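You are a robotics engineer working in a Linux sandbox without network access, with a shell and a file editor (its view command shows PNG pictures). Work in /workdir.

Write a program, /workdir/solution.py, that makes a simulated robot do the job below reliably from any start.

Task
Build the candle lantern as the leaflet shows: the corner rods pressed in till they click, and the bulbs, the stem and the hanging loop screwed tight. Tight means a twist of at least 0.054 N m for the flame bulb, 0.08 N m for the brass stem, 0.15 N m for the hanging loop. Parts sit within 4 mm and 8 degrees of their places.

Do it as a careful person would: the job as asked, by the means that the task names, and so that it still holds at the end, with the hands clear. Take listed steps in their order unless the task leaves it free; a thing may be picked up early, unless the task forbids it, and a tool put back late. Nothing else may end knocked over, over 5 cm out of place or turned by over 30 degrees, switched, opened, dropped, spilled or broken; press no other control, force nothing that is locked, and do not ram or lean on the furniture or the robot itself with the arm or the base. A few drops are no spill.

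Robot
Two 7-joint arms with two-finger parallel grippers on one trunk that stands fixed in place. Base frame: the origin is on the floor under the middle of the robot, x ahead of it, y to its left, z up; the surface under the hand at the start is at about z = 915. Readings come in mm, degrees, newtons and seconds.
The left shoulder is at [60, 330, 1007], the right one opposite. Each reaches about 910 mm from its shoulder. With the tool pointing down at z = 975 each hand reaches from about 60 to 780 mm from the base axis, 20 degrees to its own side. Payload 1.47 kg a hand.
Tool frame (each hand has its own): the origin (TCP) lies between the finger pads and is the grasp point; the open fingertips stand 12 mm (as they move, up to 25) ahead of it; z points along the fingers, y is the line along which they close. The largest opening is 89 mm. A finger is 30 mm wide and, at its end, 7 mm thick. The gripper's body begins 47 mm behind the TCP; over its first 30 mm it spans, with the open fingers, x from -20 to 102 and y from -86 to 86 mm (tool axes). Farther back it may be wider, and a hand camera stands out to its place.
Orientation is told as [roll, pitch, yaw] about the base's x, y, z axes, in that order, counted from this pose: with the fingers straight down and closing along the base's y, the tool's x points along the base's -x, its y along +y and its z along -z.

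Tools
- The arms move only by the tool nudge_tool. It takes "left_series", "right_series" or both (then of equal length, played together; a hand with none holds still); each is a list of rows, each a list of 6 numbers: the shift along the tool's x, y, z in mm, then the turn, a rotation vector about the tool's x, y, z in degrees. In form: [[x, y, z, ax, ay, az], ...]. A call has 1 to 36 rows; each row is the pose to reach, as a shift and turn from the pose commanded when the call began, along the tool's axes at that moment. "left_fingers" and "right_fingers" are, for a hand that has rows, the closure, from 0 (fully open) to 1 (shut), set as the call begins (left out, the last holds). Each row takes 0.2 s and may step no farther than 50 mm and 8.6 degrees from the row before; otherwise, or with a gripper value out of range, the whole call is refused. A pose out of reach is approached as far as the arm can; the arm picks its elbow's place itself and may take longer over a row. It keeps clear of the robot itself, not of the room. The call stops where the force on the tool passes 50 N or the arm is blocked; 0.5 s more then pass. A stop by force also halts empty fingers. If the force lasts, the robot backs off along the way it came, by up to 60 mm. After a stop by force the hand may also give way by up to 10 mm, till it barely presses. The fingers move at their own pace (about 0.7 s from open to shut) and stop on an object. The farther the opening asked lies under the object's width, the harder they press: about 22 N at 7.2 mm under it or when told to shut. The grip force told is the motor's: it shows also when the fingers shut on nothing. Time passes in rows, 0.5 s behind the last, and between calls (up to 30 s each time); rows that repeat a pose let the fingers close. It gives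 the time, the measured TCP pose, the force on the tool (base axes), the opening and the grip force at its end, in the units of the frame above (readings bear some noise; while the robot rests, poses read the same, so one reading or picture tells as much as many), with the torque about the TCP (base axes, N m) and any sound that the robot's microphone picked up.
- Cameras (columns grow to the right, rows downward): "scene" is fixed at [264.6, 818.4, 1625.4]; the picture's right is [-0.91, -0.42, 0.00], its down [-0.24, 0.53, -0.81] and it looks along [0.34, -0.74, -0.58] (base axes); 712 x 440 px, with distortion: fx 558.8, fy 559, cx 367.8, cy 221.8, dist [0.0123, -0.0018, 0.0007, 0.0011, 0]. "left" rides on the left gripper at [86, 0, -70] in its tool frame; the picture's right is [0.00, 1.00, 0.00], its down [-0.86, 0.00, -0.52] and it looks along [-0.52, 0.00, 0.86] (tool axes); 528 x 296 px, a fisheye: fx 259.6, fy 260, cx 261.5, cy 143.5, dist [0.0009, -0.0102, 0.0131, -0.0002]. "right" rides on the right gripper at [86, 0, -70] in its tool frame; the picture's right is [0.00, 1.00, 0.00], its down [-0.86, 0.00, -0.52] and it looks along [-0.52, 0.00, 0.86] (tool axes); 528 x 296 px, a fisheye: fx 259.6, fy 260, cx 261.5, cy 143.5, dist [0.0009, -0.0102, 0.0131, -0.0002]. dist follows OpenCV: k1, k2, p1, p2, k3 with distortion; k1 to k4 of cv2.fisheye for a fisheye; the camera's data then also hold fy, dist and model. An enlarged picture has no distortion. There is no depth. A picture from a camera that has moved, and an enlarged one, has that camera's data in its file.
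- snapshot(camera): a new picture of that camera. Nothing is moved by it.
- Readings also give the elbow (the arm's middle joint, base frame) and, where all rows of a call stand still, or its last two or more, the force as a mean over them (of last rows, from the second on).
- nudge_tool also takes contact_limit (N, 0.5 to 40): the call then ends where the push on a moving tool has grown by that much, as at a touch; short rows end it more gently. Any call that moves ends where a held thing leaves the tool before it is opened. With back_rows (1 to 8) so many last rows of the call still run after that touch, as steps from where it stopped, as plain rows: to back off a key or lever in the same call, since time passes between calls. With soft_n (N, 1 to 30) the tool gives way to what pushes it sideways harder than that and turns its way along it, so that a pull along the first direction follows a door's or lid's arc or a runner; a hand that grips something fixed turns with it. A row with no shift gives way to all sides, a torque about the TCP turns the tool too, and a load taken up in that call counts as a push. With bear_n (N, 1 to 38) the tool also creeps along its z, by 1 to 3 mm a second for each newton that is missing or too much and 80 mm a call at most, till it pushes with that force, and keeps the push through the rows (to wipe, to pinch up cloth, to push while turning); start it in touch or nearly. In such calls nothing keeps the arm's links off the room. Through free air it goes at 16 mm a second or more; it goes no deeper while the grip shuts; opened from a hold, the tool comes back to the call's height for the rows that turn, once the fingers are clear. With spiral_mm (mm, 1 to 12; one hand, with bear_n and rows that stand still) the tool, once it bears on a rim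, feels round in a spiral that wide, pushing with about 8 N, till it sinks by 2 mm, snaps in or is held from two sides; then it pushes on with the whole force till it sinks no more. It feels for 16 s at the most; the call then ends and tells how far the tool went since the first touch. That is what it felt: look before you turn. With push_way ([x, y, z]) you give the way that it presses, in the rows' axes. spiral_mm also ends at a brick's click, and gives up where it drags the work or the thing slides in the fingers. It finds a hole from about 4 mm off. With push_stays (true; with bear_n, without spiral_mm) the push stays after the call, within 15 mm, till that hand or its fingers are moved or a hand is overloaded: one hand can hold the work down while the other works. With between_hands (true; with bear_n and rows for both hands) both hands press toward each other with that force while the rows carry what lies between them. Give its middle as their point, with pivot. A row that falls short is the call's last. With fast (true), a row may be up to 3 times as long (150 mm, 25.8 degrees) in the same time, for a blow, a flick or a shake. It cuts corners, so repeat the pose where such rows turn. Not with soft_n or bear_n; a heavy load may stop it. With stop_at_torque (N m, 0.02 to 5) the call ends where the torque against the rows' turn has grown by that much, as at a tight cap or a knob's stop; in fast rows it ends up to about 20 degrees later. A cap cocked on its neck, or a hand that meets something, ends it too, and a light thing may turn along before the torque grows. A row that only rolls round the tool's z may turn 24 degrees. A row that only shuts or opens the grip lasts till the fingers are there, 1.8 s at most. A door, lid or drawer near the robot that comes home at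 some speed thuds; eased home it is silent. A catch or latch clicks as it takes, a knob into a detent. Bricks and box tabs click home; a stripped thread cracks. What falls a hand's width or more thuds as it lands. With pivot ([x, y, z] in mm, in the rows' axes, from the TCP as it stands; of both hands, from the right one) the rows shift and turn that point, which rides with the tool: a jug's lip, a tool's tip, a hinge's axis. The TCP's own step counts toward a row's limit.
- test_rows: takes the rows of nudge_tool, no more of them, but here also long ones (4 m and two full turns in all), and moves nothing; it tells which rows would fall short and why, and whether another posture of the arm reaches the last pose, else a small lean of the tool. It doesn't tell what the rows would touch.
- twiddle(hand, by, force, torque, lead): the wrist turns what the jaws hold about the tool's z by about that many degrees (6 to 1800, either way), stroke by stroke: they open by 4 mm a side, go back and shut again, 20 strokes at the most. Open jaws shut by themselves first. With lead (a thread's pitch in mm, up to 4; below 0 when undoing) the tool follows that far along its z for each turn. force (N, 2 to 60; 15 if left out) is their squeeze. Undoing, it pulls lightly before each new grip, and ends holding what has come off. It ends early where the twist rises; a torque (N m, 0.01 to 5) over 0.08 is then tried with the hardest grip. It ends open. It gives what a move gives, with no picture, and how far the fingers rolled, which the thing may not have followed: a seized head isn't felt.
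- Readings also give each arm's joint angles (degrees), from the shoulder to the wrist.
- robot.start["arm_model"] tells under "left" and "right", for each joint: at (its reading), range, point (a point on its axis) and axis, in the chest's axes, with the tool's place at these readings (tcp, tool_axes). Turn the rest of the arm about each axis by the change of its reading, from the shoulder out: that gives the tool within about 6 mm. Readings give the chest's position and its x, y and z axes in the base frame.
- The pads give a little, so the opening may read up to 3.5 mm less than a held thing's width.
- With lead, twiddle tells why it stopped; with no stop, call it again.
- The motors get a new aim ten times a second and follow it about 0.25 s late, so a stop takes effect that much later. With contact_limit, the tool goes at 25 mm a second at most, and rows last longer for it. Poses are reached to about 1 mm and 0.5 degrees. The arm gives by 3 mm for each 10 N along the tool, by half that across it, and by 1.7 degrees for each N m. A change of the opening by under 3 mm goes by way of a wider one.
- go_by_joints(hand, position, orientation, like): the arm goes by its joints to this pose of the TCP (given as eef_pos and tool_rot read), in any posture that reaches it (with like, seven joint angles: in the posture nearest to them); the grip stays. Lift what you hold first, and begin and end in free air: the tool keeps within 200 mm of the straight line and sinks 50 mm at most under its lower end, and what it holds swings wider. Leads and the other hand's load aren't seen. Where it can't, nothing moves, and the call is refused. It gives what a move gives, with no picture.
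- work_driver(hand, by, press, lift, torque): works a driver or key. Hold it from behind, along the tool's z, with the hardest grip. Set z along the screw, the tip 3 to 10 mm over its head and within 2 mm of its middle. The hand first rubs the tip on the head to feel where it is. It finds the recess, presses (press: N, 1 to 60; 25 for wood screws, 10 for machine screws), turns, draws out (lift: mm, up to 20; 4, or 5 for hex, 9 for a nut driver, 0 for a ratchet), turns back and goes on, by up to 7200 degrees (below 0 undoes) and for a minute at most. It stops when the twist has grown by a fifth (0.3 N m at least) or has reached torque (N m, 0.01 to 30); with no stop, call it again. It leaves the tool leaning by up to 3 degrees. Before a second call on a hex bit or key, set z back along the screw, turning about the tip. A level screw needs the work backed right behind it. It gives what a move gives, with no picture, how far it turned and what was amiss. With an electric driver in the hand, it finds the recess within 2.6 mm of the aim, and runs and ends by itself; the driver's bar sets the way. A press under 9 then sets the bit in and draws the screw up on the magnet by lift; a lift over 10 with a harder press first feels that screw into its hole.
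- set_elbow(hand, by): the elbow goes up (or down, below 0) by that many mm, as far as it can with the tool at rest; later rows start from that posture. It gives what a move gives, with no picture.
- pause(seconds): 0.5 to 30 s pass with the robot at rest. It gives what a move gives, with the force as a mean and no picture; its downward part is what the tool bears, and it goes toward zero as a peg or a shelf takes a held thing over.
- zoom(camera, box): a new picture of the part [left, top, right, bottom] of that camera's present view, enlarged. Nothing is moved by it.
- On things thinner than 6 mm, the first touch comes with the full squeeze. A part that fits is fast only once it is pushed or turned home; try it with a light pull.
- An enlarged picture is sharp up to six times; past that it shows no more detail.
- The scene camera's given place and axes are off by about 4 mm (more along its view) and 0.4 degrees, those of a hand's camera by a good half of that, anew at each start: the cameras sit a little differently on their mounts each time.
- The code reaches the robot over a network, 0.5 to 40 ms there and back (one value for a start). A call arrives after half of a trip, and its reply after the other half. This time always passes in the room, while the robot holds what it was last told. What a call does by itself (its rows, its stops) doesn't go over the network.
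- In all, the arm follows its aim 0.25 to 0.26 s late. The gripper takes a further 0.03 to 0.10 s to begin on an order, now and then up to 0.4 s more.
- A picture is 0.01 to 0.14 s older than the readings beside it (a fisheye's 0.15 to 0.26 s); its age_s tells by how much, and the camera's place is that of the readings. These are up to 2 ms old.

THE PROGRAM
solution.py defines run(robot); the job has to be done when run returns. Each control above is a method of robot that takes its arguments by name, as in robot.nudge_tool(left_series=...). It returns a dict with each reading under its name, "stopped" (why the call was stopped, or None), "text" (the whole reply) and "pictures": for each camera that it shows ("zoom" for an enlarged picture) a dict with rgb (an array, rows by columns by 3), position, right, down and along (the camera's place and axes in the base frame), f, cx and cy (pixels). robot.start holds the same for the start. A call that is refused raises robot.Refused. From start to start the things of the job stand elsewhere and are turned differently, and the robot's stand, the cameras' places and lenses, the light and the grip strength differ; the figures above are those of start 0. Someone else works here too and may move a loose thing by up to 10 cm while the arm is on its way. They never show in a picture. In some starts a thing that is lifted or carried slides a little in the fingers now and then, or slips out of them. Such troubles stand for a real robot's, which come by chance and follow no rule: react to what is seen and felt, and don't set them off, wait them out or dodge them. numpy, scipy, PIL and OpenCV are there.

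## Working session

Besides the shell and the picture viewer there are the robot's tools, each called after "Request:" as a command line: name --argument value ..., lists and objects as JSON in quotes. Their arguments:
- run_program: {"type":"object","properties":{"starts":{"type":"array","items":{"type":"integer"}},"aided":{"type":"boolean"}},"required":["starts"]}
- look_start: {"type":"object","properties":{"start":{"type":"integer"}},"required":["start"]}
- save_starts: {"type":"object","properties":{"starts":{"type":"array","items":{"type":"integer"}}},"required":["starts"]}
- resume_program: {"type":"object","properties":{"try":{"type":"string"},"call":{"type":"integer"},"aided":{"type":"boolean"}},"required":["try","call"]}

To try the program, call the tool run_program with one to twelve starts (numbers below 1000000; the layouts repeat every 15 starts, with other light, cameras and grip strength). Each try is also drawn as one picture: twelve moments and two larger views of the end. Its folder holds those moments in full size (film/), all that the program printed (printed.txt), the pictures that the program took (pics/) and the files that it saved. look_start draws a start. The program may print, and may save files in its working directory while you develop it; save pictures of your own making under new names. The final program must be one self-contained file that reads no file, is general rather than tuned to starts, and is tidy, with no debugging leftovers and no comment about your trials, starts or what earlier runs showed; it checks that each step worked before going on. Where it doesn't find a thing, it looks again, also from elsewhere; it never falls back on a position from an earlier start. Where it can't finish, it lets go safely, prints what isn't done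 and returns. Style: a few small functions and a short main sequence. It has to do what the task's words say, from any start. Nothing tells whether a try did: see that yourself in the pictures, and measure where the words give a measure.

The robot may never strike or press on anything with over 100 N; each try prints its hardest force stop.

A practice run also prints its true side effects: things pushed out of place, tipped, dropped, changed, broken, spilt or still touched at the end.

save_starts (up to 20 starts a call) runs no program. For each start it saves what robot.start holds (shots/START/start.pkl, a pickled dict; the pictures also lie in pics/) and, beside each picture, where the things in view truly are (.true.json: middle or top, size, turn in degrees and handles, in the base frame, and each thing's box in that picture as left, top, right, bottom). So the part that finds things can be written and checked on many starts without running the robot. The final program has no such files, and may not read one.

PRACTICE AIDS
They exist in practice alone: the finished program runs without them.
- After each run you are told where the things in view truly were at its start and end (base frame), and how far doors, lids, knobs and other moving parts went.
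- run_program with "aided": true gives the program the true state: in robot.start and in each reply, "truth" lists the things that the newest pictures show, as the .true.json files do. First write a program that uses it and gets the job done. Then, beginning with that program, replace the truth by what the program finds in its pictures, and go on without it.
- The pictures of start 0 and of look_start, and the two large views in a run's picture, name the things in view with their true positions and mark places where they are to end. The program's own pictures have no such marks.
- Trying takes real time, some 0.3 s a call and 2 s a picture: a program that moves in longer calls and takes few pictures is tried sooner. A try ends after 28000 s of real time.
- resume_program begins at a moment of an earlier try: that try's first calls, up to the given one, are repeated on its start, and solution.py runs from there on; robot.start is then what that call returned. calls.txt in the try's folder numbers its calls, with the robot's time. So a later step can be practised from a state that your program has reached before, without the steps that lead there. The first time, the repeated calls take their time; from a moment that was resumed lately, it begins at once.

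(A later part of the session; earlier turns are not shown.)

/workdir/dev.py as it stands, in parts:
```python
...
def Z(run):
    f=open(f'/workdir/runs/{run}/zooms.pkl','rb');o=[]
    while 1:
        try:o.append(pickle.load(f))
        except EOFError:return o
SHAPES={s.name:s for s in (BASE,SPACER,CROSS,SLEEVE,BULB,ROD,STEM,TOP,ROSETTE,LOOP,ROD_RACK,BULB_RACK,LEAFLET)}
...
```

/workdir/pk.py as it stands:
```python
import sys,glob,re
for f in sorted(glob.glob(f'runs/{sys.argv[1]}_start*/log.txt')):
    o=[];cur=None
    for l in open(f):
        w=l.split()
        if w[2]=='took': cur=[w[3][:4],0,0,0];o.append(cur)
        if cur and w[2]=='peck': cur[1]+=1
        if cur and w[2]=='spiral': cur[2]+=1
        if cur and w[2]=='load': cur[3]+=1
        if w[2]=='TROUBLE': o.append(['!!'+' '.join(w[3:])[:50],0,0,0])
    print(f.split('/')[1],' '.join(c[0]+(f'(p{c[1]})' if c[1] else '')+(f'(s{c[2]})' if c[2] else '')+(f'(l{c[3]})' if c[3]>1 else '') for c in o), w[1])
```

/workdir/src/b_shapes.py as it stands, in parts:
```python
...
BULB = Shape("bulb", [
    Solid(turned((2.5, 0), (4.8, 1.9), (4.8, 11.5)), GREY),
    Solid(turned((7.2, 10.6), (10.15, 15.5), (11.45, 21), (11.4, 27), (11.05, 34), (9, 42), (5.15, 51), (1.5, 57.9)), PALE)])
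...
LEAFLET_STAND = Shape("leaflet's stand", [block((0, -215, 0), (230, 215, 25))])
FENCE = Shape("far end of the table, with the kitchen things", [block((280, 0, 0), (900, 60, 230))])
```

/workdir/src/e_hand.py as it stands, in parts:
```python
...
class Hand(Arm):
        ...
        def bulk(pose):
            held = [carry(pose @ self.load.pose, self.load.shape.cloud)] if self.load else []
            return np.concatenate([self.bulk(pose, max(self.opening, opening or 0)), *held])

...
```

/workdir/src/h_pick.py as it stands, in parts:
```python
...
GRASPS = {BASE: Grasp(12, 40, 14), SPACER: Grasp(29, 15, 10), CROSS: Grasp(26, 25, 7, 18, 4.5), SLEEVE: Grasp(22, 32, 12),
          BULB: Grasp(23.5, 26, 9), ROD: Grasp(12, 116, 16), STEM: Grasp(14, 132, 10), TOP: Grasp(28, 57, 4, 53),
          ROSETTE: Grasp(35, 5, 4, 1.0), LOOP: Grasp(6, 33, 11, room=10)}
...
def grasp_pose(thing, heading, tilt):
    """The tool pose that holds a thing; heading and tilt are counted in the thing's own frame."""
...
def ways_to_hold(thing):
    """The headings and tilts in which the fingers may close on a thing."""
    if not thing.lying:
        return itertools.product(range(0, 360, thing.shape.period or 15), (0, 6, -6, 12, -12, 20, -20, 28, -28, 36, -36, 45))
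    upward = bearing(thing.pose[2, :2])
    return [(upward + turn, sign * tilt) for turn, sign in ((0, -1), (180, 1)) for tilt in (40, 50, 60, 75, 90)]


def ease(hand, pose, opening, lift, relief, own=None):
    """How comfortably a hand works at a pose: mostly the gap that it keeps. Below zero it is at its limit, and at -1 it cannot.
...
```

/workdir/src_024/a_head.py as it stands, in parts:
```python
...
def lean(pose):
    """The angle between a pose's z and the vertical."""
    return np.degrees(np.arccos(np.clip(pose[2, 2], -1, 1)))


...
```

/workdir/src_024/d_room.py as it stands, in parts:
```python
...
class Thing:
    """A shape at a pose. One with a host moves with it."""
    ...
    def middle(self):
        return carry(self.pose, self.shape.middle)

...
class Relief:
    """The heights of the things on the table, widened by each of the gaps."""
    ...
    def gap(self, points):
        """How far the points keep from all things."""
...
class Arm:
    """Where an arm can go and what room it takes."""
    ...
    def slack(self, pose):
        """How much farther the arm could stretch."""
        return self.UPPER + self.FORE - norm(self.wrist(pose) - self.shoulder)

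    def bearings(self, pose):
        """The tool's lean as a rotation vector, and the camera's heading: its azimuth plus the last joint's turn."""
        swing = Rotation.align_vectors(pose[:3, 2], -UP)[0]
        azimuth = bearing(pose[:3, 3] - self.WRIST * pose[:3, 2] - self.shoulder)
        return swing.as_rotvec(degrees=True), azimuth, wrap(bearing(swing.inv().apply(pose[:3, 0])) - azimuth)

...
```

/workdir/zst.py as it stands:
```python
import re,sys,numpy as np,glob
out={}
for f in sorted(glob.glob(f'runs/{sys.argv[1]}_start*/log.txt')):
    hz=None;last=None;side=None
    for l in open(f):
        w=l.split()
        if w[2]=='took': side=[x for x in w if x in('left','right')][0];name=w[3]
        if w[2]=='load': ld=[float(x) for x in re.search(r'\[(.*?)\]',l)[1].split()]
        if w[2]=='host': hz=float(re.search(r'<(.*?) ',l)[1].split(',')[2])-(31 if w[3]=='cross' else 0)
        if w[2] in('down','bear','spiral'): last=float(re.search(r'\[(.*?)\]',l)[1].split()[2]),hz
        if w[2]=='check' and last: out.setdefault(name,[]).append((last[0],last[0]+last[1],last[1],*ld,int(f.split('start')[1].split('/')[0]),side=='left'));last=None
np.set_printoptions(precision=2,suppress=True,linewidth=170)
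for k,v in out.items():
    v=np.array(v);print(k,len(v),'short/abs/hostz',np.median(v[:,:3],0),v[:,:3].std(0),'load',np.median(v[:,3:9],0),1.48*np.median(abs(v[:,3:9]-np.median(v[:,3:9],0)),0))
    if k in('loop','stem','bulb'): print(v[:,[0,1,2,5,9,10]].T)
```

Request:
run_program --starts '[61,62,63,64,65,66,67,68]'

```text
start 61: the program crashed; ended at 675 s after 272 calls; force stops 0; side effects: none; picture: runs/025_start61/film.png
truly, at the start (base frame, mm): lantern base middle [616.0, 58.0, 951.0], turned 82.0 degrees; brass spacer middle [494.0, 198.0, 926.0], turned 133.0 degrees; candle arm cross middle [662.0, 321.0, 945.0], turned -59.0 degrees; candle sleeve middle [391.0, 33.0, 937.0], turned -101.0 degrees; candle sleeve middle [471.0, -57.0, 937.0], turned 62.0 degrees; candle sleeve middle [487.0, -128.0, 937.0], turned 65.0 degrees; candle sleeve middle [581.0, -359.0, 937.0], turned -158.0 degrees; arched top frame middle [432.0, 357.0, 945.0], turned 3.0 degrees; brass rosette middle [480.0, 30.0, 919.0], turned 2.0 degrees; flame bulb middle [390.0, -67.0, 944.0], turned 160.0 degrees; corner rod middle [698.0, -123.0, 1004.0], turned 178.0 degrees; flame bulb middle [338.0, -276.0, 944.0], turned -55.0 degrees; corner rod middle [696.0, -173.0, 1004.0], turned 178.0 degrees; flame bulb middle [508.0, -262.0, 944.0], turned -76.0 degrees; corner rod middle [695.0, -223.0, 1004.0], turned 178.0 degrees; flame bulb middle [489.0, -325.0, 944.0], turned -93.0 degrees
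truly, at the end (base frame, mm): lantern base middle [389.0, 136.0, 951.0], turned 93.0 degrees; brass spacer middle [390.0, 135.0, 935.0], turned 49.0 degrees; candle arm cross middle [390.0, 135.0, 976.0], turned -90.0 degrees; candle sleeve middle [390.0, 90.0, 983.0], turned -142.0 degrees; candle sleeve middle [344.0, 135.0, 983.0], turned 83.0 degrees; candle sleeve middle [389.0, 181.0, 983.0], turned 86.0 degrees; candle sleeve middle [436.0, 136.0, 983.0], turned -108.0 degrees; arched top frame middle [432.0, 357.0, 945.0], turned 3.0 degrees; brass rosette middle [510.0, -185.0, 919.0], turned -119.0 degrees; flame bulb middle [436.0, 136.0, 1024.0], turned -7.0 degrees; corner rod middle [698.0, -123.0, 1004.0], turned 178.0 degrees; flame bulb middle [344.0, 135.0, 1024.0], turned 108.0 degrees; corner rod middle [696.0, -173.0, 1004.0], turned 178.0 degrees; flame bulb middle [390.0, 89.0, 1024.0], turned 76.0 degrees; corner rod middle [695.0, -223.0, 1004.0], turned 178.0 degrees; flame bulb middle [389.0, 181.0, 1024.0], turned 102.0 degrees
Traceback (most recent call last):
  File "solution.py", line 1576, in run
    persist(bench, square_cross)
    ~~~~~~~^^^^^^^^^^^^^^^^^^^^^
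  File "solution.py", line 1545, in persist
    return action(bench, *arguments)
  File "solution.py", line 1509, in square_cross
    locate_host(hand, host, host.shape.high * UP, [picture])
    ~~~~~~~~~~~^^^^^^^^^^^^^^^^^^^^^^^^^^^^^^^^^^^^^^^^^^^^^
  File "solution.py", line 1144, in locate_host
    near, others = Shape("seat", [solid for solid in sight.solids if norm(solid.edges[:, 0] - point, axis=1).min() < 25]), [(sight, pose), *others]
                   ~~~~~^^^^^^^^^^^^^^^^^^^^^^^^^^^^^^^^^^^^^^^^^^^^^^^^^^^^^^^^^^^^^^^^^^^^^^^^^^^^^^^^^^^^^^^^^^^^^^^^^
  File "solution.py", line 112, in __init__
    self.edges = np.concatenate([solid.edges for solid in solids])
                 ~~~~~~~~~~~~~~^^^^^^^^^^^^^^^^^^^^^^^^^^^^^^^^^^^
ValueError: need at least one array to concatenate

start 62: the program crashed; ended at 665 s after 270 calls; force stops 0; side effects: none; picture: runs/025_start62/film.png
truly, at the start (base frame, mm): lantern base middle [519.0, 131.0, 951.0], turned -144.0 degrees; brass spacer middle [744.0, 132.0, 926.0], turned 3.0 degrees; candle arm cross middle [662.0, 366.0, 945.0], turned 106.0 degrees; candle sleeve middle [758.0, -232.0, 937.0], turned -38.0 degrees; candle sleeve middle [667.0, 17.0, 937.0], turned 95.0 degrees; candle sleeve middle [770.0, -67.0, 937.0], turned -154.0 degrees; candle sleeve middle [355.0, -178.0, 937.0], turned -127.0 degrees; arched top frame middle [464.0, 378.0, 945.0], turned -74.0 degrees; brass rosette middle [686.0, 168.0, 919.0], turned -82.0 degrees; flame bulb middle [369.0, 8.0, 944.0], turned -75.0 degrees; corner rod middle [646.0, -83.0, 1004.0], turned 168.0 degrees; flame bulb middle [326.0, 167.0, 944.0], turned 143.0 degrees; corner rod middle [635.0, -132.0, 1004.0],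 turned 168.0 degrees; flame bulb middle [330.0, -93.0, 944.0], turned -63.0 degrees; corner rod middle [625.0, -181.0, 1004.0], turned 168.0 degrees; flame bulb middle [502.0, -170.0, 944.0], turned 97.0 degrees
truly, at the end (base frame, mm): lantern base middle [519.0, 131.0, 951.0], turned -144.0 degrees; brass spacer middle [520.0, 131.0, 935.0], turned -33.0 degrees; candle arm cross middle [519.0, 130.0, 976.0], turned 35.0 degrees; candle sleeve middle [494.0, 168.0, 983.0], turned 4.0 degrees; candle sleeve middle [546.0, 93.0, 983.0], turned 98.0 degrees; candle sleeve middle [557.0, 156.0, 983.0], turned -130.0 degrees; candle sleeve middle [482.0, 104.0, 983.0], turned -109.0 degrees; arched top frame middle [464.0, 378.0, 945.0], turned -74.0 degrees; brass rosette middle [686.0, 168.0, 919.0], turned -82.0 degrees; flame bulb middle [545.0, 93.0, 1024.0], turned 170.0 degrees; corner rod middle [646.0, -83.0, 1004.0], turned 168.0 degrees; flame bulb middle [482.0, 104.0, 1024.0], turned -43.0 degrees; corner rod middle [635.0, -132.0, 1004.0], turned 168.0 degrees; flame bulb middle [493.0, 168.0, 1024.0], turned 153.0 degrees; corner rod middle [625.0, -181.0, 1004.0], turned 168.0 degrees; flame bulb middle [557.0, 157.0, 1024.0], turned -30.0 degrees
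Traceback (most recent call last):
  File "solution.py", line 1576, in run
    persist(bench, square_cross)
    ~~~~~~~^^^^^^^^^^^^^^^^^^^^^
  File "solution.py", line 1545, in persist
    return action(bench, *arguments)
  File "solution.py", line 1509, in square_cross
    locate_host(hand, host, host.shape.high * UP, [picture])
    ~~~~~~~~~~~^^^^^^^^^^^^^^^^^^^^^^^^^^^^^^^^^^^^^^^^^^^^^
  File "solution.py", line 1144, in locate_host
    near, others = Shape("seat", [solid for solid in sight.solids if norm(solid.edges[:, 0] - point, axis=1).min() < 25]), [(sight, pose), *others]
                   ~~~~~^^^^^^^^^^^^^^^^^^^^^^^^^^^^^^^^^^^^^^^^^^^^^^^^^^^^^^^^^^^^^^^^^^^^^^^^^^^^^^^^^^^^^^^^^^^^^^^^^
  File "solution.py", line 112, in __init__
    self.edges = np.concatenate([solid.edges for solid in solids])
                 ~~~~~~~~~~~~~~^^^^^^^^^^^^^^^^^^^^^^^^^^^^^^^^^^^
ValueError: need at least one array to concatenate

start 63: the program crashed; ended at 751 s after 330 calls; force stops 0; side effects: none; picture: runs/025_start63/film.png
truly, at the start (base frame, mm): lantern base middle [654.0, -26.0, 951.0], turned 67.0 degrees; brass spacer middle [506.0, 0.0, 926.0], turned 11.0 degrees; candle arm cross middle [664.0, 307.0, 945.0], turned -131.0 degrees; candle sleeve middle [698.0, -260.0, 937.0], turned -114.0 degrees; candle sleeve middle [403.0, -69.0, 937.0], turned -74.0 degrees; candle sleeve middle [520.0, -183.0, 937.0], turned 13.0 degrees; candle sleeve middle [331.0, -244.0, 937.0], turned -7.0 degrees; arched top frame middle [455.0, 290.0, 945.0], turned -99.0 degrees; brass rosette middle [518.0, -83.0, 919.0], turned 173.0 degrees; flame bulb middle [336.0, -364.0, 926.0], turned -79.0 degrees; corner rod middle [592.0, -205.0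, 1004.0], turned 180.0 degrees; flame bulb middle [513.0, -264.0, 944.0], turned 168.0 degrees; corner rod middle [592.0, -255.0, 1004.0], turned 180.0 degrees; flame bulb middle [501.0, -369.0, 944.0], turned -60.0 degrees; corner rod middle [592.0, -305.0, 1004.0], turned 180.0 degrees; flame bulb middle [368.0, -162.0, 944.0], turned -81.0 degrees
truly, at the end (base frame, mm): lantern base middle [425.0, 65.0, 951.0], turned 49.0 degrees; brass spacer middle [425.0, 64.0, 935.0], turned 16.0 degrees; candle arm cross middle [425.0, 64.0, 976.0], turned -133.0 degrees; candle sleeve middle [459.0, 33.0, 983.0], turned -82.0 degrees; candle sleeve middle [456.0, 98.0, 983.0], turned -65.0 degrees; candle sleeve middle [392.0, 96.0, 983.0], turned 43.0 degrees; candle sleeve middle [394.0, 31.0, 983.0], turned 19.0 degrees; arched top frame middle [455.0, 290.0, 945.0], turned -99.0 degrees; brass rosette middle [518.0, -83.0, 919.0], turned 173.0 degrees; flame bulb middle [457.0, 98.0, 1024.0], turned -91.0 degrees; corner rod middle [592.0, -205.0, 1004.0], turned 180.0 degrees; flame bulb middle [459.0, 33.0, 1024.0], turned -85.0 degrees; corner rod middle [592.0, -255.0, 1004.0], turned 180.0 degrees; flame bulb middle [392.0, 96.0, 1024.0], turned -146.0 degrees; corner rod middle [592.0, -305.0, 1004.0], turned 180.0 degrees; flame bulb middle [394.0, 31.0, 1024.0], turned 103.0 degrees
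Trying again: the fingers did not close on the bulb.
Traceback (most recent call last):
  File "solution.py", line 1576, in run
    persist(bench, square_cross)
    ~~~~~~~^^^^^^^^^^^^^^^^^^^^^
  File "solution.py", line 1545, in persist
    return action(bench, *arguments)
  File "solution.py", line 1509, in square_cross
    locate_host(hand, host, host.shape.high * UP, [picture])
    ~~~~~~~~~~~^^^^^^^^^^^^^^^^^^^^^^^^^^^^^^^^^^^^^^^^^^^^^
  File "solution.py", line 1144, in locate_host
    near, others = Shape("seat", [solid for solid in sight.solids if norm(solid.edges[:, 0] - point, axis=1).min() < 25]), [(sight, pose), *others]
                   ~~~~~^^^^^^^^^^^^^^^^^^^^^^^^^^^^^^^^^^^^^^^^^^^^^^^^^^^^^^^^^^^^^^^^^^^^^^^^^^^^^^^^^^^^^^^^^^^^^^^^^
  File "solution.py", line 112, in __init__
    self.edges = np.concatenate([solid.edges for solid in solids])
                 ~~~~~~~~~~~~~~^^^^^^^^^^^^^^^^^^^^^^^^^^^^^^^^^^^
ValueError: need at least one array to concatenate

start 64: the program crashed; ended at 641 s after 270 calls; force stops 0; side effects: none; picture: runs/025_start64/film.png
truly, at the start (base frame, mm): lantern base middle [522.0, 114.0, 951.0], turned 168.0 degrees; brass spacer middle [604.0, 253.0, 926.0], turned -86.0 degrees; candle arm cross middle [614.0, 398.0, 945.0], turned -88.0 degrees; candle sleeve middle [482.0, 259.0, 937.0], turned -160.0 degrees; candle sleeve middle [346.0, -26.0, 937.0], turned -31.0 degrees; candle sleeve middle [371.0, 95.0, 937.0], turned -177.0 degrees; candle sleeve middle [755.0, -180.0, 937.0], turned -163.0 degrees; arched top frame middle [420.0, 412.0, 945.0], turned -140.0 degrees; brass rosette middle [332.0, 218.0, 919.0], turned 140.0 degrees; flame bulb middle [713.0, 78.0, 944.0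], turned -175.0 degrees; corner rod middle [631.0, -52.0, 1004.0], turned 180.0 degrees; flame bulb middle [305.0, 97.0, 944.0], turned 147.0 degrees; corner rod middle [630.0, -102.0, 1004.0], turned 180.0 degrees; flame bulb middle [324.0, -113.0, 944.0], turned 94.0 degrees; corner rod middle [630.0, -152.0, 1004.0], turned 180.0 degrees; flame bulb middle [529.0, -104.0, 944.0], turned 23.0 degrees
truly, at the end (base frame, mm): lantern base middle [522.0, 114.0, 951.0], turned 168.0 degrees; brass spacer middle [522.0, 114.0, 935.0], turned -9.0 degrees; candle arm cross middle [522.0, 114.0, 976.0], turned -104.0 degrees; candle sleeve middle [478.0, 125.0, 983.0], turned -173.0 degrees; candle sleeve middle [567.0, 102.0, 983.0], turned -8.0 degrees; candle sleeve middle [511.0, 69.0, 983.0], turned -174.0 degrees; candle sleeve middle [534.0, 158.0, 983.0], turned -129.0 degrees; arched top frame middle [420.0, 412.0, 945.0], turned -140.0 degrees; brass rosette middle [332.0, 218.0, 919.0], turned 140.0 degrees; flame bulb middle [567.0, 102.0, 1024.0], turned 50.0 degrees; corner rod middle [631.0, -52.0, 1004.0], turned 180.0 degrees; flame bulb middle [511.0, 69.0, 1024.0], turned -45.0 degrees; corner rod middle [630.0, -102.0, 1004.0], turned 180.0 degrees; flame bulb middle [478.0, 125.0, 1024.0], turned 7.0 degrees; corner rod middle [630.0, -152.0, 1004.0], turned 180.0 degrees; flame bulb middle [534.0, 158.0, 1024.0], turned -128.0 degrees
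Trying again: the cross slipped out of the fingers.
Traceback (most recent call last):
  File "solution.py", line 1576, in run
    persist(bench, square_cross)
    ~~~~~~~^^^^^^^^^^^^^^^^^^^^^
  File "solution.py", line 1545, in persist
    return action(bench, *arguments)
  File "solution.py", line 1509, in square_cross
    locate_host(hand, host, host.shape.high * UP, [picture])
    ~~~~~~~~~~~^^^^^^^^^^^^^^^^^^^^^^^^^^^^^^^^^^^^^^^^^^^^^
  File "solution.py", line 1144, in locate_host
    near, others = Shape("seat", [solid for solid in sight.solids if norm(solid.edges[:, 0] - point, axis=1).min() < 25]), [(sight, pose), *others]
                   ~~~~~^^^^^^^^^^^^^^^^^^^^^^^^^^^^^^^^^^^^^^^^^^^^^^^^^^^^^^^^^^^^^^^^^^^^^^^^^^^^^^^^^^^^^^^^^^^^^^^^^
  File "solution.py", line 112, in __init__
    self.edges = np.concatenate([solid.edges for solid in solids])
                 ~~~~~~~~~~~~~~^^^^^^^^^^^^^^^^^^^^^^^^^^^^^^^^^^^
ValueError: need at least one array to concatenate

start 65: the program crashed; ended at 646 s after 269 calls; force stops 0; side effects: none; picture: runs/025_start65/film.png
truly, at the start (base frame, mm): lantern base middle [530.0, 119.0, 951.0], turned -89.0 degrees; brass spacer middle [669.0, 151.0, 926.0], turned 139.0 degrees; candle arm cross middle [670.0, 374.0, 945.0], turned 10.0 degrees; candle sleeve middle [390.0, -264.0, 937.0], turned -44.0 degrees; candle sleeve middle [482.0, -117.0, 937.0], turned 132.0 degrees; candle sleeve middle [704.0, 42.0, 937.0], turned 100.0 degrees; candle sleeve middle [328.0, -197.0, 937.0], turned -96.0 degrees; arched top frame middle [501.0, 368.0, 945.0], turned 93.0 degrees; brass rosette middle [362.0, 188.0, 919.0], turned 143.0 degrees; flame bulb middle [385.0, 251.0, 944.0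], turned -154.0 degrees; corner rod middle [599.0, -36.0, 1004.0], turned -171.0 degrees; flame bulb middle [532.0, -224.0, 944.0], turned -25.0 degrees; corner rod middle [607.0, -85.0, 1004.0], turned -171.0 degrees; flame bulb middle [418.0, 14.0, 944.0], turned -64.0 degrees; corner rod middle [615.0, -134.0, 1004.0], turned -171.0 degrees; flame bulb middle [328.0, -6.0, 944.0], turned -101.0 degrees
truly, at the end (base frame, mm): lantern base middle [530.0, 119.0, 951.0], turned -89.0 degrees; brass spacer middle [529.0, 119.0, 935.0], turned 159.0 degrees; candle arm cross middle [530.0, 119.0, 976.0], turned -4.0 degrees; candle sleeve middle [533.0, 164.0, 983.0], turned -4.0 degrees; candle sleeve middle [484.0, 122.0, 983.0], turned 135.0 degrees; candle sleeve middle [575.0, 116.0, 983.0], turned 99.0 degrees; candle sleeve middle [526.0, 73.0, 983.0], turned -75.0 degrees; arched top frame middle [501.0, 368.0, 945.0], turned 93.0 degrees; brass rosette middle [362.0, 188.0, 919.0], turned 143.0 degrees; flame bulb middle [533.0, 165.0, 1024.0], turned 68.0 degrees; corner rod middle [599.0, -36.0, 1004.0], turned -171.0 degrees; flame bulb middle [484.0, 122.0, 1024.0], turned -95.0 degrees; corner rod middle [607.0, -85.0, 1004.0], turned -171.0 degrees; flame bulb middle [576.0, 116.0, 1024.0], turned 170.0 degrees; corner rod middle [615.0, -134.0, 1004.0], turned -171.0 degrees; flame bulb middle [527.0, 73.0, 1024.0], turned 106.0 degrees
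Traceback (most recent call last):
  File "solution.py", line 1576, in run
    persist(bench, square_cross)
    ~~~~~~~^^^^^^^^^^^^^^^^^^^^^
  File "solution.py", line 1545, in persist
    return action(bench, *arguments)
  File "solution.py", line 1509, in square_cross
    locate_host(hand, host, host.shape.high * UP, [picture])
    ~~~~~~~~~~~^^^^^^^^^^^^^^^^^^^^^^^^^^^^^^^^^^^^^^^^^^^^^
  File "solution.py", line 1144, in locate_host
    near, others = Shape("seat", [solid for solid in sight.solids if norm(solid.edges[:, 0] - point, axis=1).min() < 25]), [(sight, pose), *others]
                   ~~~~~^^^^^^^^^^^^^^^^^^^^^^^^^^^^^^^^^^^^^^^^^^^^^^^^^^^^^^^^^^^^^^^^^^^^^^^^^^^^^^^^^^^^^^^^^^^^^^^^^
  File "solution.py", line 112, in __init__
    self.edges = np.concatenate([solid.edges for solid in solids])
                 ~~~~~~~~~~~~~~^^^^^^^^^^^^^^^^^^^^^^^^^^^^^^^^^^^
ValueError: need at least one array to concatenate

start 66: the program ran to its end; ended at 831 s after 360 calls; force stops 0; side effects: none; picture: runs/025_start66/film.png
truly, at the start (base frame, mm): lantern base middle [542.0, 40.0, 951.0], turned -89.0 degrees; brass spacer middle [693.0, -36.0, 926.0], turned 93.0 degrees; candle arm cross middle [631.0, 358.0, 945.0], turned 170.0 degrees; candle sleeve middle [582.0, -79.0, 937.0], turned 35.0 degrees; candle sleeve middle [753.0, -11.0, 937.0], turned -5.0 degrees; candle sleeve middle [509.0, -197.0, 937.0], turned 96.0 degrees; candle sleeve middle [583.0, -204.0, 937.0], turned -136.0 degrees; arched top frame middle [436.0, 288.0, 945.0], turned 167.0 degrees; brass rosette middle [397.0, 156.0, 919.0], turned 178.0 degrees; flame bulb middle [478.0, 184.0, 926.0], turned 97.0 degrees; corner rod middle [651.0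, -151.0, 1004.0], turned -179.0 degrees; flame bulb middle [296.0, 62.0, 944.0], turned -144.0 degrees; corner rod middle [652.0, -201.0, 1004.0], turned -179.0 degrees; flame bulb middle [535.0, -88.0, 944.0], turned 179.0 degrees; corner rod middle [652.0, -251.0, 1004.0], turned -179.0 degrees; flame bulb middle [582.0, -289.0, 944.0], turned -143.0 degrees
truly, at the end (base frame, mm): lantern base middle [486.0, 34.0, 951.0], turned -88.0 degrees; brass spacer middle [485.0, 35.0, 935.0], turned 129.0 degrees; candle arm cross middle [486.0, 35.0, 976.0], turned -177.0 degrees; candle sleeve middle [441.0, 32.0, 983.0], turned 53.0 degrees; candle sleeve middle [489.0, -11.0, 983.0], turned 58.0 degrees; candle sleeve middle [484.0, 81.0, 983.0], turned 124.0 degrees; candle sleeve middle [532.0, 38.0, 983.0], turned 117.0 degrees; arched top frame middle [436.0, 288.0, 945.0], turned 167.0 degrees; brass rosette middle [528.0, 396.0, 919.0], turned 144.0 degrees; flame bulb middle [478.0, 184.0, 926.0], turned 97.0 degrees; corner rod middle [651.0, -151.0, 1004.0], turned -179.0 degrees; flame bulb middle [488.0, -11.0, 1024.0], turned 53.0 degrees; corner rod middle [652.0, -201.0, 1004.0], turned -179.0 degrees; flame bulb middle [440.0, 33.0, 1024.0], turned 33.0 degrees; corner rod middle [652.0, -251.0, 1004.0], turned -179.0 degrees; flame bulb middle [484.0, 81.0, 1024.0], turned -153.0 degrees
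Trying again: no hand can take the bulb to its place.
Trying again: no hand can take the bulb to its place.
Trying again: no hand can take the bulb to its place.
Trying again: no hand can take the bulb to its place.
Trying again: no hand can take the bulb to its place.
Gave up: no hand can take the bulb to its place. Not done: bulb, rod, rod, rod, rod, stem, top frame, rosette, loop.

start 67: the program crashed; ended at 737 s after 318 calls; force stops 0; side effects: none; picture: runs/025_start67/film.png
truly, at the start (base frame, mm): lantern base middle [622.0, 30.0, 951.0], turned -80.0 degrees; brass spacer middle [343.0, 177.0, 926.0], turned -87.0 degrees; candle arm cross middle [681.0, 252.0, 945.0], turned -162.0 degrees; candle sleeve middle [540.0, -357.0, 937.0], turned 35.0 degrees; candle sleeve middle [423.0, -11.0, 937.0], turned -160.0 degrees; candle sleeve middle [492.0, -132.0, 937.0], turned -10.0 degrees; candle sleeve middle [457.0, -360.0, 937.0], turned -24.0 degrees; arched top frame middle [450.0, 349.0, 945.0], turned 163.0 degrees; brass rosette middle [453.0, 140.0, 919.0], turned -94.0 degrees; flame bulb middle [340.0, -149.0, 944.0], turned -43.0 degrees; corner rod middle [640.0, -125.0, 1004.0], turned 180.0 degrees; flame bulb middle [544.0, -97.0, 944.0], turned 19.0 degrees; corner rod middle [640.0, -175.0, 1004.0], turned 180.0 degrees; flame bulb middle [354.0, -47.0, 944.0], turned 165.0 degrees; corner rod middle [640.0, -225.0, 1004.0], turned 180.0 degrees; flame bulb middle [721.0, -260.0, 944.0], turned 81.0 degrees
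truly, at the end (base frame, mm): lantern base middle [511.0, 41.0, 951.0], turned -161.0 degrees; brass spacer middle [512.0, 41.0, 935.0], turned -40.0 degrees; candle arm cross middle [510.0, 41.0, 976.0], turned 106.0 degrees; candle sleeve middle [554.0, 54.0, 983.0], turned 80.0 degrees; candle sleeve middle [523.0, -4.0, 983.0], turned -142.0 degrees; candle sleeve middle [498.0, 85.0, 983.0], turned 12.0 degrees; candle sleeve middle [467.0, 28.0, 983.0], turned 11.0 degrees; arched top frame middle [450.0, 349.0, 945.0], turned 163.0 degrees; brass rosette middle [374.0, 235.0, 919.0], turned -64.0 degrees; flame bulb middle [523.0, -3.0, 1024.0], turned 160.0 degrees; corner rod middle [640.0, -125.0, 1004.0], turned 180.0 degrees; flame bulb middle [555.0, 54.0, 1024.0], turned -114.0 degrees; corner rod middle [640.0, -175.0, 1004.0], turned 180.0 degrees; flame bulb middle [498.0, 85.0, 1024.0], turned -43.0 degrees; corner rod middle [640.0, -225.0, 1004.0], turned 180.0 degrees; flame bulb middle [466.0, 28.0, 1024.0], turned -11.0 degrees
Traceback (most recent call last):
  File "solution.py", line 1576, in run
    persist(bench, square_cross)
    ~~~~~~~^^^^^^^^^^^^^^^^^^^^^
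  File "solution.py", line 1545, in persist
    return action(bench, *arguments)
  File "solution.py", line 1509, in square_cross
    locate_host(hand, host, host.shape.high * UP, [picture])
    ~~~~~~~~~~~^^^^^^^^^^^^^^^^^^^^^^^^^^^^^^^^^^^^^^^^^^^^^
  File "solution.py", line 1144, in locate_host
    near, others = Shape("seat", [solid for solid in sight.solids if norm(solid.edges[:, 0] - point, axis=1).min() < 25]), [(sight, pose), *others]
                   ~~~~~^^^^^^^^^^^^^^^^^^^^^^^^^^^^^^^^^^^^^^^^^^^^^^^^^^^^^^^^^^^^^^^^^^^^^^^^^^^^^^^^^^^^^^^^^^^^^^^^^
  File "solution.py", line 112, in __init__
    self.edges = np.concatenate([solid.edges for solid in solids])
                 ~~~~~~~~~~~~~~^^^^^^^^^^^^^^^^^^^^^^^^^^^^^^^^^^^
ValueError: need at least one array to concatenate

start 68: the program crashed; ended at 749 s after 336 calls; force stops 0; side effects: none; picture: runs/025_start68/film.png
truly, at the start (base frame, mm): lantern base middle [624.0, 222.0, 951.0], turned 85.0 degrees; brass spacer middle [403.0, 149.0, 926.0], turned 54.0 degrees; candle arm cross middle [657.0, 496.0, 945.0], turned -55.0 degrees; candle sleeve middle [330.0, -148.0, 937.0], turned -152.0 degrees; candle sleeve middle [298.0, 109.0, 937.0], turned -21.0 degrees; candle sleeve middle [767.0, -1.0, 937.0], turned -148.0 degrees; candle sleeve middle [485.0, -174.0, 937.0], turned 137.0 degrees; arched top frame middle [441.0, 512.0, 945.0], turned -26.0 degrees; brass rosette middle [350.0, 230.0, 919.0], turned -51.0 degrees; flame bulb middle [345.0, 150.0, 944.0], turned -131.0 degrees; corner rod middle [614.0, 13.0, 1004.0], turned 178.0 degrees; flame bulb middle [503.0, 13.0, 944.0], turned -130.0 degrees; corner rod middle [613.0, -37.0, 1004.0],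 turned 178.0 degrees; flame bulb middle [697.0, -78.0, 944.0], turned 85.0 degrees; corner rod middle [611.0, -87.0, 1004.0], turned 178.0 degrees; flame bulb middle [504.0, -71.0, 944.0], turned -66.0 degrees
truly, at the end (base frame, mm): lantern base middle [546.0, 154.0, 951.0], turned 39.0 degrees; brass spacer middle [547.0, 154.0, 935.0], turned 4.0 degrees; candle arm cross middle [546.0, 154.0, 976.0], turned -144.0 degrees; candle sleeve middle [520.0, 191.0, 983.0], turned -114.0 degrees; candle sleeve middle [573.0, 118.0, 983.0], turned -4.0 degrees; candle sleeve middle [584.0, 181.0, 983.0], turned -145.0 degrees; candle sleeve middle [509.0, 128.0, 983.0], turned 141.0 degrees; arched top frame middle [441.0, 512.0, 945.0], turned -26.0 degrees; brass rosette middle [350.0, 230.0, 919.0], turned -51.0 degrees; flame bulb middle [509.0, 127.0, 1024.0], turned 62.0 degrees; corner rod middle [614.0, 13.0, 1004.0], turned 178.0 degrees; flame bulb middle [584.0, 181.0, 1024.0], turned 116.0 degrees; corner rod middle [613.0, -37.0, 1004.0], turned 178.0 degrees; flame bulb middle [573.0, 117.0, 1024.0], turned -11.0 degrees; corner rod middle [611.0, -87.0, 1004.0], turned 178.0 degrees; flame bulb middle [519.0, 192.0, 1024.0], turned -130.0 degrees
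Traceback (most recent call last):
  File "solution.py", line 1576, in run
    persist(bench, square_cross)
    ~~~~~~~^^^^^^^^^^^^^^^^^^^^^
  File "solution.py", line 1545, in persist
    return action(bench, *arguments)
  File "solution.py", line 1509, in square_cross
    locate_host(hand, host, host.shape.high * UP, [picture])
    ~~~~~~~~~~~^^^^^^^^^^^^^^^^^^^^^^^^^^^^^^^^^^^^^^^^^^^^^
  File "solution.py", line 1144, in locate_host
    near, others = Shape("seat", [solid for solid in sight.solids if norm(solid.edges[:, 0] - point, axis=1).min() < 25]), [(sight, pose), *others]
                   ~~~~~^^^^^^^^^^^^^^^^^^^^^^^^^^^^^^^^^^^^^^^^^^^^^^^^^^^^^^^^^^^^^^^^^^^^^^^^^^^^^^^^^^^^^^^^^^^^^^^^^
  File "solution.py", line 112, in __init__
    self.edges = np.concatenate([solid.edges for solid in solids])
                 ~~~~~~~~~~~~~~^^^^^^^^^^^^^^^^^^^^^^^^^^^^^^^^^^^
ValueError: need at least one array to concatenate
```

```bash
cd /workdir && python3 pk.py 025 | cut -c1-330; grep -E "small|inspect|room|plan|set down" runs/025_start66/log.txt | cut -c1-260 | head -60
```

```text
025_start61 base rose spac cros slee slee slee slee bulb bulb bulb bulb 674s
025_start62 loop spac cros slee slee slee slee bulb bulb bulb bulb 665s
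025_start63 base loop spac cros slee slee slee slee !!the fingers did not close on the bulb bulb bulb bulb bulb 751s
025_start64 spac cros !!the cross slipped out of the fingers cros slee slee slee slee bulb bulb bulb bulb 641s
025_start65 spac cros slee slee slee slee bulb bulb bulb bulb 646s
025_start66 base rose spac cros slee slee slee slee bulb bulb bulb !!no hand can take the bulb to its place !!no hand can take the bulb to its place !!no hand can take the bulb to its place !!no hand can take the bulb to its place !!no hand can take the bulb to its place !!no hand can take the bulb to its place 819s
025_start67 base rose loop spac cros slee slee slee slee bulb bulb bulb bulb 737s
025_start68 base loop spac cros slee slee slee slee bulb bulb bulb bulb(p3) 749s
48 76s small [[spacer 1.7 693 -37 0] [rosette 1.69 397 156 0] [bulb 1.58 583 -290 0] [loop 1.49 351 -188 0] [sleeve 1.46 583 -204 0] [bulb 1.45 296 61 0] [sleeve 1.44 510 -198 0] [sleeve 1.43 583 -80 0] [bulb 1.39 536 -89 0] [bulb 1.38 479 183 96] [sleeve 1.23
52 113s inspect bulb <449.9,180.7,12.8 y-172.7 l96.0> 0.72
52 113s plan base 30.8 left 0 0 <542.3,40.5,0.0 y1.4 l0.0>
67 133s set down base <485.3,34.3,-0.1 y1.8 l0.3> [-0.2 0.6 -11.3]
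70 136s room rosette 24.5 152.7
70 136s plan rosette 32.7 left 330 0 <397.2,155.5,0.0 y2.4 l0.0>
84 156s set down rosette <528.7,395.4,-0.1 y-27.2 l0.1> [0 0.6 -0.5]
87 159s room loop 29.1 261.3
87 159s room spacer 29.2 221.4
87 159s plan spacer 29.2 right 15 6 <693.3,-36.6,0.0 y1.2 l0.0>
104 184s room cross 28.8 353.7
104 184s plan cross 28.8 left 0 0 <631.3,357.8,0.0 y-9.8 l0.0>
125 213s plan sleeve 30 right 15 0 <509.9,-197.8,0.0 y5.2 l0.0>
150 246s plan sleeve 30 right 30 0 <582.7,-80.0,0.0 y0.6 l0.0>
167 268s plan sleeve 28.9 right 150 0 <583.1,-203.9,0.0 y0.4 l0.0>
184 293s room sleeve 23.2 273.7
184 293s plan sleeve 23.2 right 15 28 <754.0,-11.3,0.0 y0.5 l0.0>
201 314s room bulb -1 157.4
201 314s plan bulb 31.4 left 300 0 <296.0,60.7,0.0 y4.6 l0.0>
226 423s room bulb -1 159.7
226 423s plan bulb 31.3 left 285 0 <535.7,-88.7,0.0 y0.2 l0.0>
253 525s room bulb -1 159.2
253 525s plan bulb 27.3 right 240 0 <582.9,-289.7,0.0 y-3.1 l0.0>
284 638s room bulb -1 157.5
284 638s plan bulb -1 None 0 0 None
293 659s small [[bulb 1.47 478 184 96] [bulb 0.81 451 106 96] [bulb 0.75 464 212 96] [bulb 0.73 522 109 96] [bulb 0.71 481 107 96] [bulb 0.71 490 226 96]]
299 674s inspect bulb <450.0,180.2,12.9 y-163.0 l96.5> 0.69
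299 674s room bulb -1 157.1
299 674s plan bulb -1 None 0 0 None
309 697s small [[bulb 1.45 479 184 96] [bulb 0.79 444 106 96] [bulb 0.72 490 225 96] [bulb 0.7 478 108 96]]
315 711s inspect bulb <449.7,180.4,12.6 y-174.0 l96.2> 0.71
315 711s room bulb -1 157.3
315 711s plan bulb -1 None 0 0 None
323 733s small [[bulb 1.46 478 184 96] [bulb 0.85 445 106 96] [bulb 0.73 515 108 96]]
327 746s inspect bulb <450.0,180.3,12.8 y-165.1 l96.4> 0.7
327 746s room bulb -1 157.2
327 746s plan bulb -1 None 0 0 None
336 768s small [[bulb 1.44 478 184 96] [bulb 0.86 445 106 96] [bulb 0.85 515 108 96] [bulb 0.72 490 226 96]]
342 782s inspect bulb <449.8,180.6,12.8 y-160.8 l96.6> 0.7
342 782s room bulb -1 157.4
342 782s plan bulb -1 None 0 0 None
352 805s small [[bulb 1.45 479 184 96] [bulb 0.8 522 108 96] [bulb 0.8 452 106 96] [bulb 0.74 490 226 96] [bulb 0.72 465 212 96]]
358 819s inspect bulb <449.9,180.1,13.0 y-176.3 l96.4> 0.71
358 819s room bulb -1 156.9
358 819s plan bulb -1 None 0 0 None
```

```bash
cd /workdir && grep -B8 -A22 "TROUBLE" runs/025_start63/log.txt | cut -c1-200; echo; grep -B6 -A12 "TROUBLE" runs/025_start64/log.txt | cut -c1-220; python3 zst.py 025 | grep -v "^ *\["
```

```text
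210 331s locate bulb <364.7,-360.8,12.4 y7.1 l95.4> 0.7 [1.05 -0]
211 332s    ! nudge_tool right hand out of reach, approached as far as the arm can: row 1 (row 1: joint 2, 4 at its end (1 is at the shoulder); short by 7.0 mm and 0.0 degrees)
212 333s    ! nudge_tool right hand out of reach, approached as far as the arm can: row 1 (row 1: joint 2, 4 at its end (1 is at the shoulder); short by 4.0 mm and 0.0 degrees)
213 334s    ! nudge_tool right hand out of reach, approached as far as the arm can: row 1 (row 1: joint 2, 4 at its end (1 is at the shoulder); short by 3.0 mm and 0.0 degrees)
214 335s    ! nudge_tool right hand out of reach, approached as far as the arm can: row 1 (row 1: joint 2, 4 at its end (1 is at the shoulder); short by 3.0 mm and 0.0 degrees)
215 336s    ! nudge_tool right hand out of reach, approached as far as the arm can: row 2 (row 2: joint 2, 4 at its end (1 is at the shoulder); short by 6.0 mm and 0.0 degrees)
215 336s  at grasp 25.4 [0.2 -0.7 0.6]
215 336s no grip 40.1 0.1 [3.42 -2.35 25.4]
216 336s TROUBLE the fingers did not close on the bulb
217 338s room bulb 19.1 441.7
217 338s plan bulb 18.1 right 0.14 60 <364.7,-360.8,12.4 y7.1 l95.4>
219 347s locate bulb <362.1,-361.6,13.8 y6.5 l95.4> 0.93 [-2.61 -0.73]
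221 350s  at grasp 1.2 [0.1 0.2 0.6]
224 352s took bulb right 60 o 23.2 g 23.4 [-13 -0.62 31.4]
229 361s load bulb [0.02 -0.09 0.09 -0.62 -0.76 -0.02] 0.87
229 361s host cross <425.4,65.2,31.0 y-40.6 l0.0> 0.78 [-0.54 -1 -0.08] local [-0.11 -0.15] 0.67
232 365s  down [0.21 0.37 2.58] [0.6 0 -0.4]
233 367s  bear [0.44 2.03 1.52] [2 1.5 6.5]
236 369s check bulb [-0.29 -0.17 3.09 0.19 -0.3 -0.04] 0.87
238 372s host cross <425.7,65.4,31.0 y-39.8 l0.0> 0.61 [0.12 0.61 0.73] local [-0.37 -0.4] 0.62
242 443s    ! twiddle fingers rolled: 891.0 | strokes: 8 | stopped: the twist at the wrist rose to the torque asked for
242 443s tight bulb True [891]
243 444s plan bulb 31.1 left 315 0 <367.9,-162.0,0.0 y-1.1 l0.0>
248 457s locate bulb <369.5,-163.6,1.2 y0.8 l0.0> 0.86 [1.58 -1.6]
250 461s  at grasp -4.2 [0.5 0.7 0.1]
252 462s took bulb left 0 o 23.6 g 22.8 [-0.06 0.21 41.9]
256 466s load bulb [-0.59 -0.02 1.08 -0.32 -0.01 0] 0.96
256 466s host cross <426.1,64.1,31.0 y-42.4 l0.0> 0.76 [1.13 -0.27 -2.51] local [-0.25 -0.09] 0.82
259 470s  down [-0.25 1.36 0.55] [-0.3 -1.4 2.1]
262 472s check bulb [-0.58 -0.22 2.3 -0.71 -0.07 -0.32] 0.87
264 473s host cross <425.7,64.4,31.0 y-43.5 l0.0> 0.66 [-0.4 0.2 -1.13] local [-0.14 0.04] 0.62

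67 131s check spacer [-0.31 -0.05 -0.78 0.08 0.31 0.2] 0.95
67 131s room cross 28.9 297.5
67 131s plan cross 28.9 left 0 0 <614.9,397.9,0.0 y1.8 l0.0>
69 134s locate cross <615.5,399.4,-0.8 y1.8 l0.0> 0.84 [0.64 1.44]
73 139s  at grasp -0.1 [-0.3 -0.4 -1]
75 142s took cross left 0 o 26 g 26.5 [-0.21 -0.56 42.7]
76 143s TROUBLE the cross slipped out of the fingers
77 144s    ! nudge_tool stopped in row 2 (left hand): the held thing left the tool; the commanded pose is now the measured one
77 144s room cross 28.9 299.1
77 144s plan cross 28.9 left 0 0 <615.5,399.4,-0.8 y1.8 l0.0>
79 146s locate cross <615.7,399.7,-0.5 y3.2 l0.0> 0.84 [0.17 0.3]
82 150s  at grasp 1.1 [0.1 0.2 -0.5]
84 152s took cross left 0 o 26.3 g 26.1 [0.43 -0.08 43.7]
88 155s load cross [-0.14 0.06 -0.19 0.1 0.29 0.04] 0.8
88 155s host base <523.1,113.8,0.0 y-11.9 l0.0> 0.66 [0.88 -1.21 -0.2] local [0 0] 0
90 161s  down [-0.09 -0.42 -0.28] [-0.1 0.3 -2.1]
93 163s check cross [-0.69 -0.1 -0.2 0.02 -0.16 0] 0.85
93 163s plan sleeve 30 left 345 0 <481.7,258.3,0.0 y2.7 l0.0>
95 168s locate sleeve <482.5,259.5,-0.2 y2.6 l0.0> 0.89 [0.81 1.17]
spacer 8 short/abs/hostz [-0.39 -0.39  0.  ] [0.51 0.51 0.  ] load [-0.02  0.05 -0.06 -0.01 -0.13 -0.01] [0.41 0.01 0.38 0.04 0.09 0.01]
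cross 8 short/abs/hostz [-0.29 -0.29  0.  ] [0.08 0.08 0.  ] load [-0.12  0.04  0.24  0.01  0.13 -0.01] [0.33 0.03 0.5  0.1  0.1  0.16]
sleeve 32 short/abs/hostz [-0.1 -0.1  0. ] [0.61 0.61 0.  ] load [ 0.14 -0.01 -0.03 -0.04  0.06  0.  ] [0.38 0.05 0.44 0.16 0.12 0.01]
bulb 31 short/abs/hostz [0.16 0.16 0.  ] [0.53 0.53 0.  ] load [-0.54  0.01  1.14  0.14 -0.09  0.  ] [0.46 0.04 0.37 0.84 0.16 0.01]
   0.05 -1.51  0.25 -0.66]
   0.05 -1.51  0.25 -0.66]
   0.    0.    0.    0.  ]
   1.31  3.3   1.65  0.01]
  68.   68.   68.   68.  ]
   1.    1.    1.    0.  ]]
```

```bash
cd /workdir && cat mock.py; cat > p66.py <<'E'
from dev import *
from types import SimpleNamespace as NS
z=[z for z in Z('025_start66') if z[0]<=284][-1]
SH=dict(SHAPES,**{LEAFLET_STAND.name:LEAFLET_STAND,FENCE.name:FENCE})
T=[Thing(SH[n],p) for n,p in z[7]]
for t in T: print(t.shape.name,t.middle.round(),round(lean(t.pose)))
b=[t for t in T if t.shape is BULB and t.lying][0]
hands=[Arm((60,330,1007)),Arm((60,-330,1007))]
g=GRASPS[BULB]
for hi,h in enumerate(hands):
  for heading,tilt in ways_to_hold(b):
    pose=grasp_pose(b,heading,tilt);op=g.width+2*g.room
    pts=h.bulk(pose,op)
    bl=[t.shape.name for t in T if t is not b and Relief([t]).gap(pts)<2]
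    print(hi,round(heading),tilt,round(h.slack(pose)),round(h.bearings(pose)[2]),round(pose[2,2],2),ease(h,pose,op,45,Relief([t for t in T if t is not b]),Relief([b])),bl[:4],pts[:,2].min().round(1))
E
python3 p66.py
```

```text
import sys,pickle,time,json,glob,os
import numpy as np
import solution as S
from solution import *
import dbg
OUT=[]
def log(*a,**k):
    if a[0] in('plan','TROUBLE','room','set down','tight') and a[0] in SHOW: OUT.append(' '.join(dbg.fmt(x) for x in a))
SHOW=('plan','TROUBLE','room','set down')
S.log=log;S.trace=lambda *a:None
class Robot:
    class Refused(Exception):pass
    def __init__(s,n):
        s.start=pickle.load(open(f'shots/{n}/start.pkl','rb'));s.r=dict(s.start);s.b=None;s.n=0
    def nudge_tool(s,**k):
        side='left' if 'left_series' in k else 'right';h=s.b.hands[side=='right'];rows=k[side+'_series'];assert 0<len(rows)<=36
        prev=np.eye(4)
        for r in rows:
            p=frame(r[:3],r[3:]);d=twist(inv(prev)@p);prev=p
            assert norm(d[:3])<=50 and (norm(d[3:])<=8.6 or (norm(d[3:5])<.1 and norm(d[3:])<24)),(d,)
        p=h.pose@p;stop=None
        if 'contact_limit' in k: p=shift(z=2)@p
        if h.slack(p)<-3: OUT.append(f'REACH {h.slack(p):.0f} {side} {dbg.fmt(p)} '+'<'.join(sys._getframe(i).f_code.co_name for i in range(3,7)))
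        s.r[side+'_eef_pos']=p[:3,3];s.r[side+'_tool_rot']=Rotation.from_matrix(p[:3,:3]*(-1,1,-1)).as_euler('xyz',degrees=True);s.r[side+'_joint angles']=[0]*7
        if side+'_fingers' in k:
            o=np.interp(k[side+'_fingers'],(0,.4,.65,.85,1),(89,52.7,31.2,12.7,0));f=sys._getframe(4).f_code.co_name if len(rows)==2 else ''
            g=sys._getframe(4).f_locals
            if f=='close_on': s.r[side+'_opening']=g['grasp'].width;s.r[side+'_grip_force']=22
            else: s.r[side+'_opening']=max(o,6);s.r[side+'_grip_force']=0
        if 'stop_at_torque' in k:
            s.n+=1;stop='torque' if s.n>8 else None
        s.r['stopped']=stop;s.r['text']='heard: snap';return s.r
    def zoom(s,**k): return dict(s.r,pictures={'zoom':dict(s.start['pictures']['left'],rgb=np.zeros((4,4,3)))})
    def twiddle(s,**k): return dict(s.r,text=f"fingers rolled: {k['by']-200}\nstopped: the twist at the wrist rose to the torque asked for")
    def pause(s,**k): return dict(s.r,left_moment=[0,0,.3],right_moment=[0,0,.3])
S.fit=lambda shape,pose,*a,**k:(pose,.9);S.pin_down=S.fit;S.snap=lambda shape,poses,*a,**k:poses[0]
def stock(bench):
    bench.robot.b=bench;T={}
    for n in range(N%15,35,15):
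        for f in glob.glob(f'shots/{n}/pics/*.true.json'):
            d=json.load(open(f));d=d if isinstance(d,list) else d.get('things',d)
            for t in d:
                if all(u['name']!=t['name'] or norm(np.subtract(u['centre'],t['centre']))>8 for u in T.values()): T[len(T)]=t
    key=dict(base=BASE,spacer=SPACER,cross=CROSS,sleeve=SLEEVE,bulb=BULB,frame=TOP,rosette=ROSETTE,rod=ROD);rods=[]
    for t in T.values():
        sh=key[t['name'].split()[-1]];p=frame((*t['centre'][:2],915),(0,0,t['yaw']))
        if sh is ROD: rods.append(np.array(t['centre'][:2]));continue
        if t.get('tilt',0)>30: p=shift(z=t['centre'][2]-926)@p@resting(sh,96)
        bench.loose.append(Thing(sh,p))
    rods.sort(key=lambda r:-r[1]);d=unit(rods[0]-rods[-1]);rack=frame((*(rods[0]-100*d),915),(0,0,bearing(d)-90))
    bench.loose+=[Thing(s,rack@h) for s,h in zip([ROD]*4+[STEM],ROD_HOLES)]
    bench.fixtures=[Thing(ROD_RACK,rack),Thing(FENCE,shift(0,max(bench.stock(CROSS)[0].middle[1],bench.stock(TOP)[0].middle[1])+170,915)),Thing(LEAFLET,shift(812,bench.stock(BASE)[0].middle[1]+90,915))]
    lp={0:(326,-216),3:(529,109),9:(393,82),4:(740,187)}.get(N%15)
    loop=Thing(LOOP,frame((*(lp or (760,100)),915),(0,0,37*N)));bench.loose.append(loop)
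    if not lp and Relief(bench.besides(loop)).layers[-1][Relief([]).cells(loop.middle[None])][0]>915: loop.pose=next(free_sites(bench,loop,lambda p:0,30,90))
S.take_stock=stock
for N in map(int,sys.argv[1:]):
    OUT.clear();t=time.time();run(Robot(N));print('==',N,round(time.time()-t),'s')
    print('; '.join(o.replace('plan ','').split(' <')[0] if o.startswith('plan') else o for o in OUT))
leaflet [ 831.  247. 1050.] 0
leaflet's stand [873. 243. 928.] 0
far end of the table, with the kitchen things [ 590.  558. 1030.] 0
rod rack [ 653. -251.  934.] 0
bulb rack [ 421. -220.  925.] 0
top frame [436. 287. 945.] 0
rod [ 652. -151. 1004.] 0
rod [ 652. -201. 1004.] 0
rod [ 653. -251. 1004.] 0
rod [ 653. -301. 1004.] 0
stem [ 654. -351. 1014.] 0
loop [ 351. -188.  939.] 0
bulb [479. 184. 925.] 96
rosette [528. 395. 919.] 0
base [486.  35. 952.] 0
spacer [486.  35. 935.] 0
cross [486.  35. 976.] 0
sleeve [484.  81. 983.] 0
sleeve [440.  33. 983.] 0
sleeve [532.  37. 983.] 0
sleeve [488. -11. 983.] 0
bulb [ 488.  -11. 1024.] 0
bulb [ 440.   33. 1024.] 0
bulb [ 484.   81. 1030.] 0
0 -180 -40 42 -162 -0.56 -1.0 ['top frame'] 917.0
0 -180 -50 72 -162 -0.69 -1.0 ['top frame'] 917.4
0 -180 -60 104 -161 -0.81 -1.0 ['top frame'] 917.6
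0 -180 -75 160 -158 -0.93 -1.0 ['top frame'] 917.2
0 -180 -90 218 -155 -0.99 -1.0 ['top frame'] 916.7
0 0 40 42 18 -0.56 -1 ['leaflet', "leaflet's stand", 'far end of the table, with the kitchen things', 'rod rack'] 881.5
0 0 50 72 18 -0.69 -1 ['leaflet', "leaflet's stand", 'far end of the table, with the kitchen things', 'rod rack'] 903.7
0 0 60 104 19 -0.81 -1 ['top frame'] 917.0
0 0 75 160 22 -0.93 -1 ['top frame'] 917.2
0 0 90 218 25 -0.99 -1 ['top frame'] 917.3
1 -180 -40 -131 146 -0.56 -1.0 ['top frame'] 917.0
1 -180 -50 -106 145 -0.69 -1.0 ['top frame'] 917.4
1 -180 -60 -78 143 -0.81 -1.0 ['top frame'] 917.6
1 -180 -75 -30 140 -0.93 -1.0 ['top frame'] 917.2
1 -180 -90 18 137 -0.99 -1 ['top frame'] 916.7
1 0 40 -131 -34 -0.56 -1.0 ['leaflet', "leaflet's stand", 'far end of the table, with the kitchen things', 'rod rack'] 881.5
1 0 50 -106 -35 -0.69 -1.0 ['leaflet', "leaflet's stand", 'far end of the table, with the kitchen things', 'rod rack'] 903.7
1 0 60 -78 -37 -0.81 -1.0 ['top frame'] 917.0
1 0 75 -30 -40 -0.93 -1.0 ['top frame'] 917.2
1 0 90 18 -43 -0.99 -1 ['top frame'] 917.3
```

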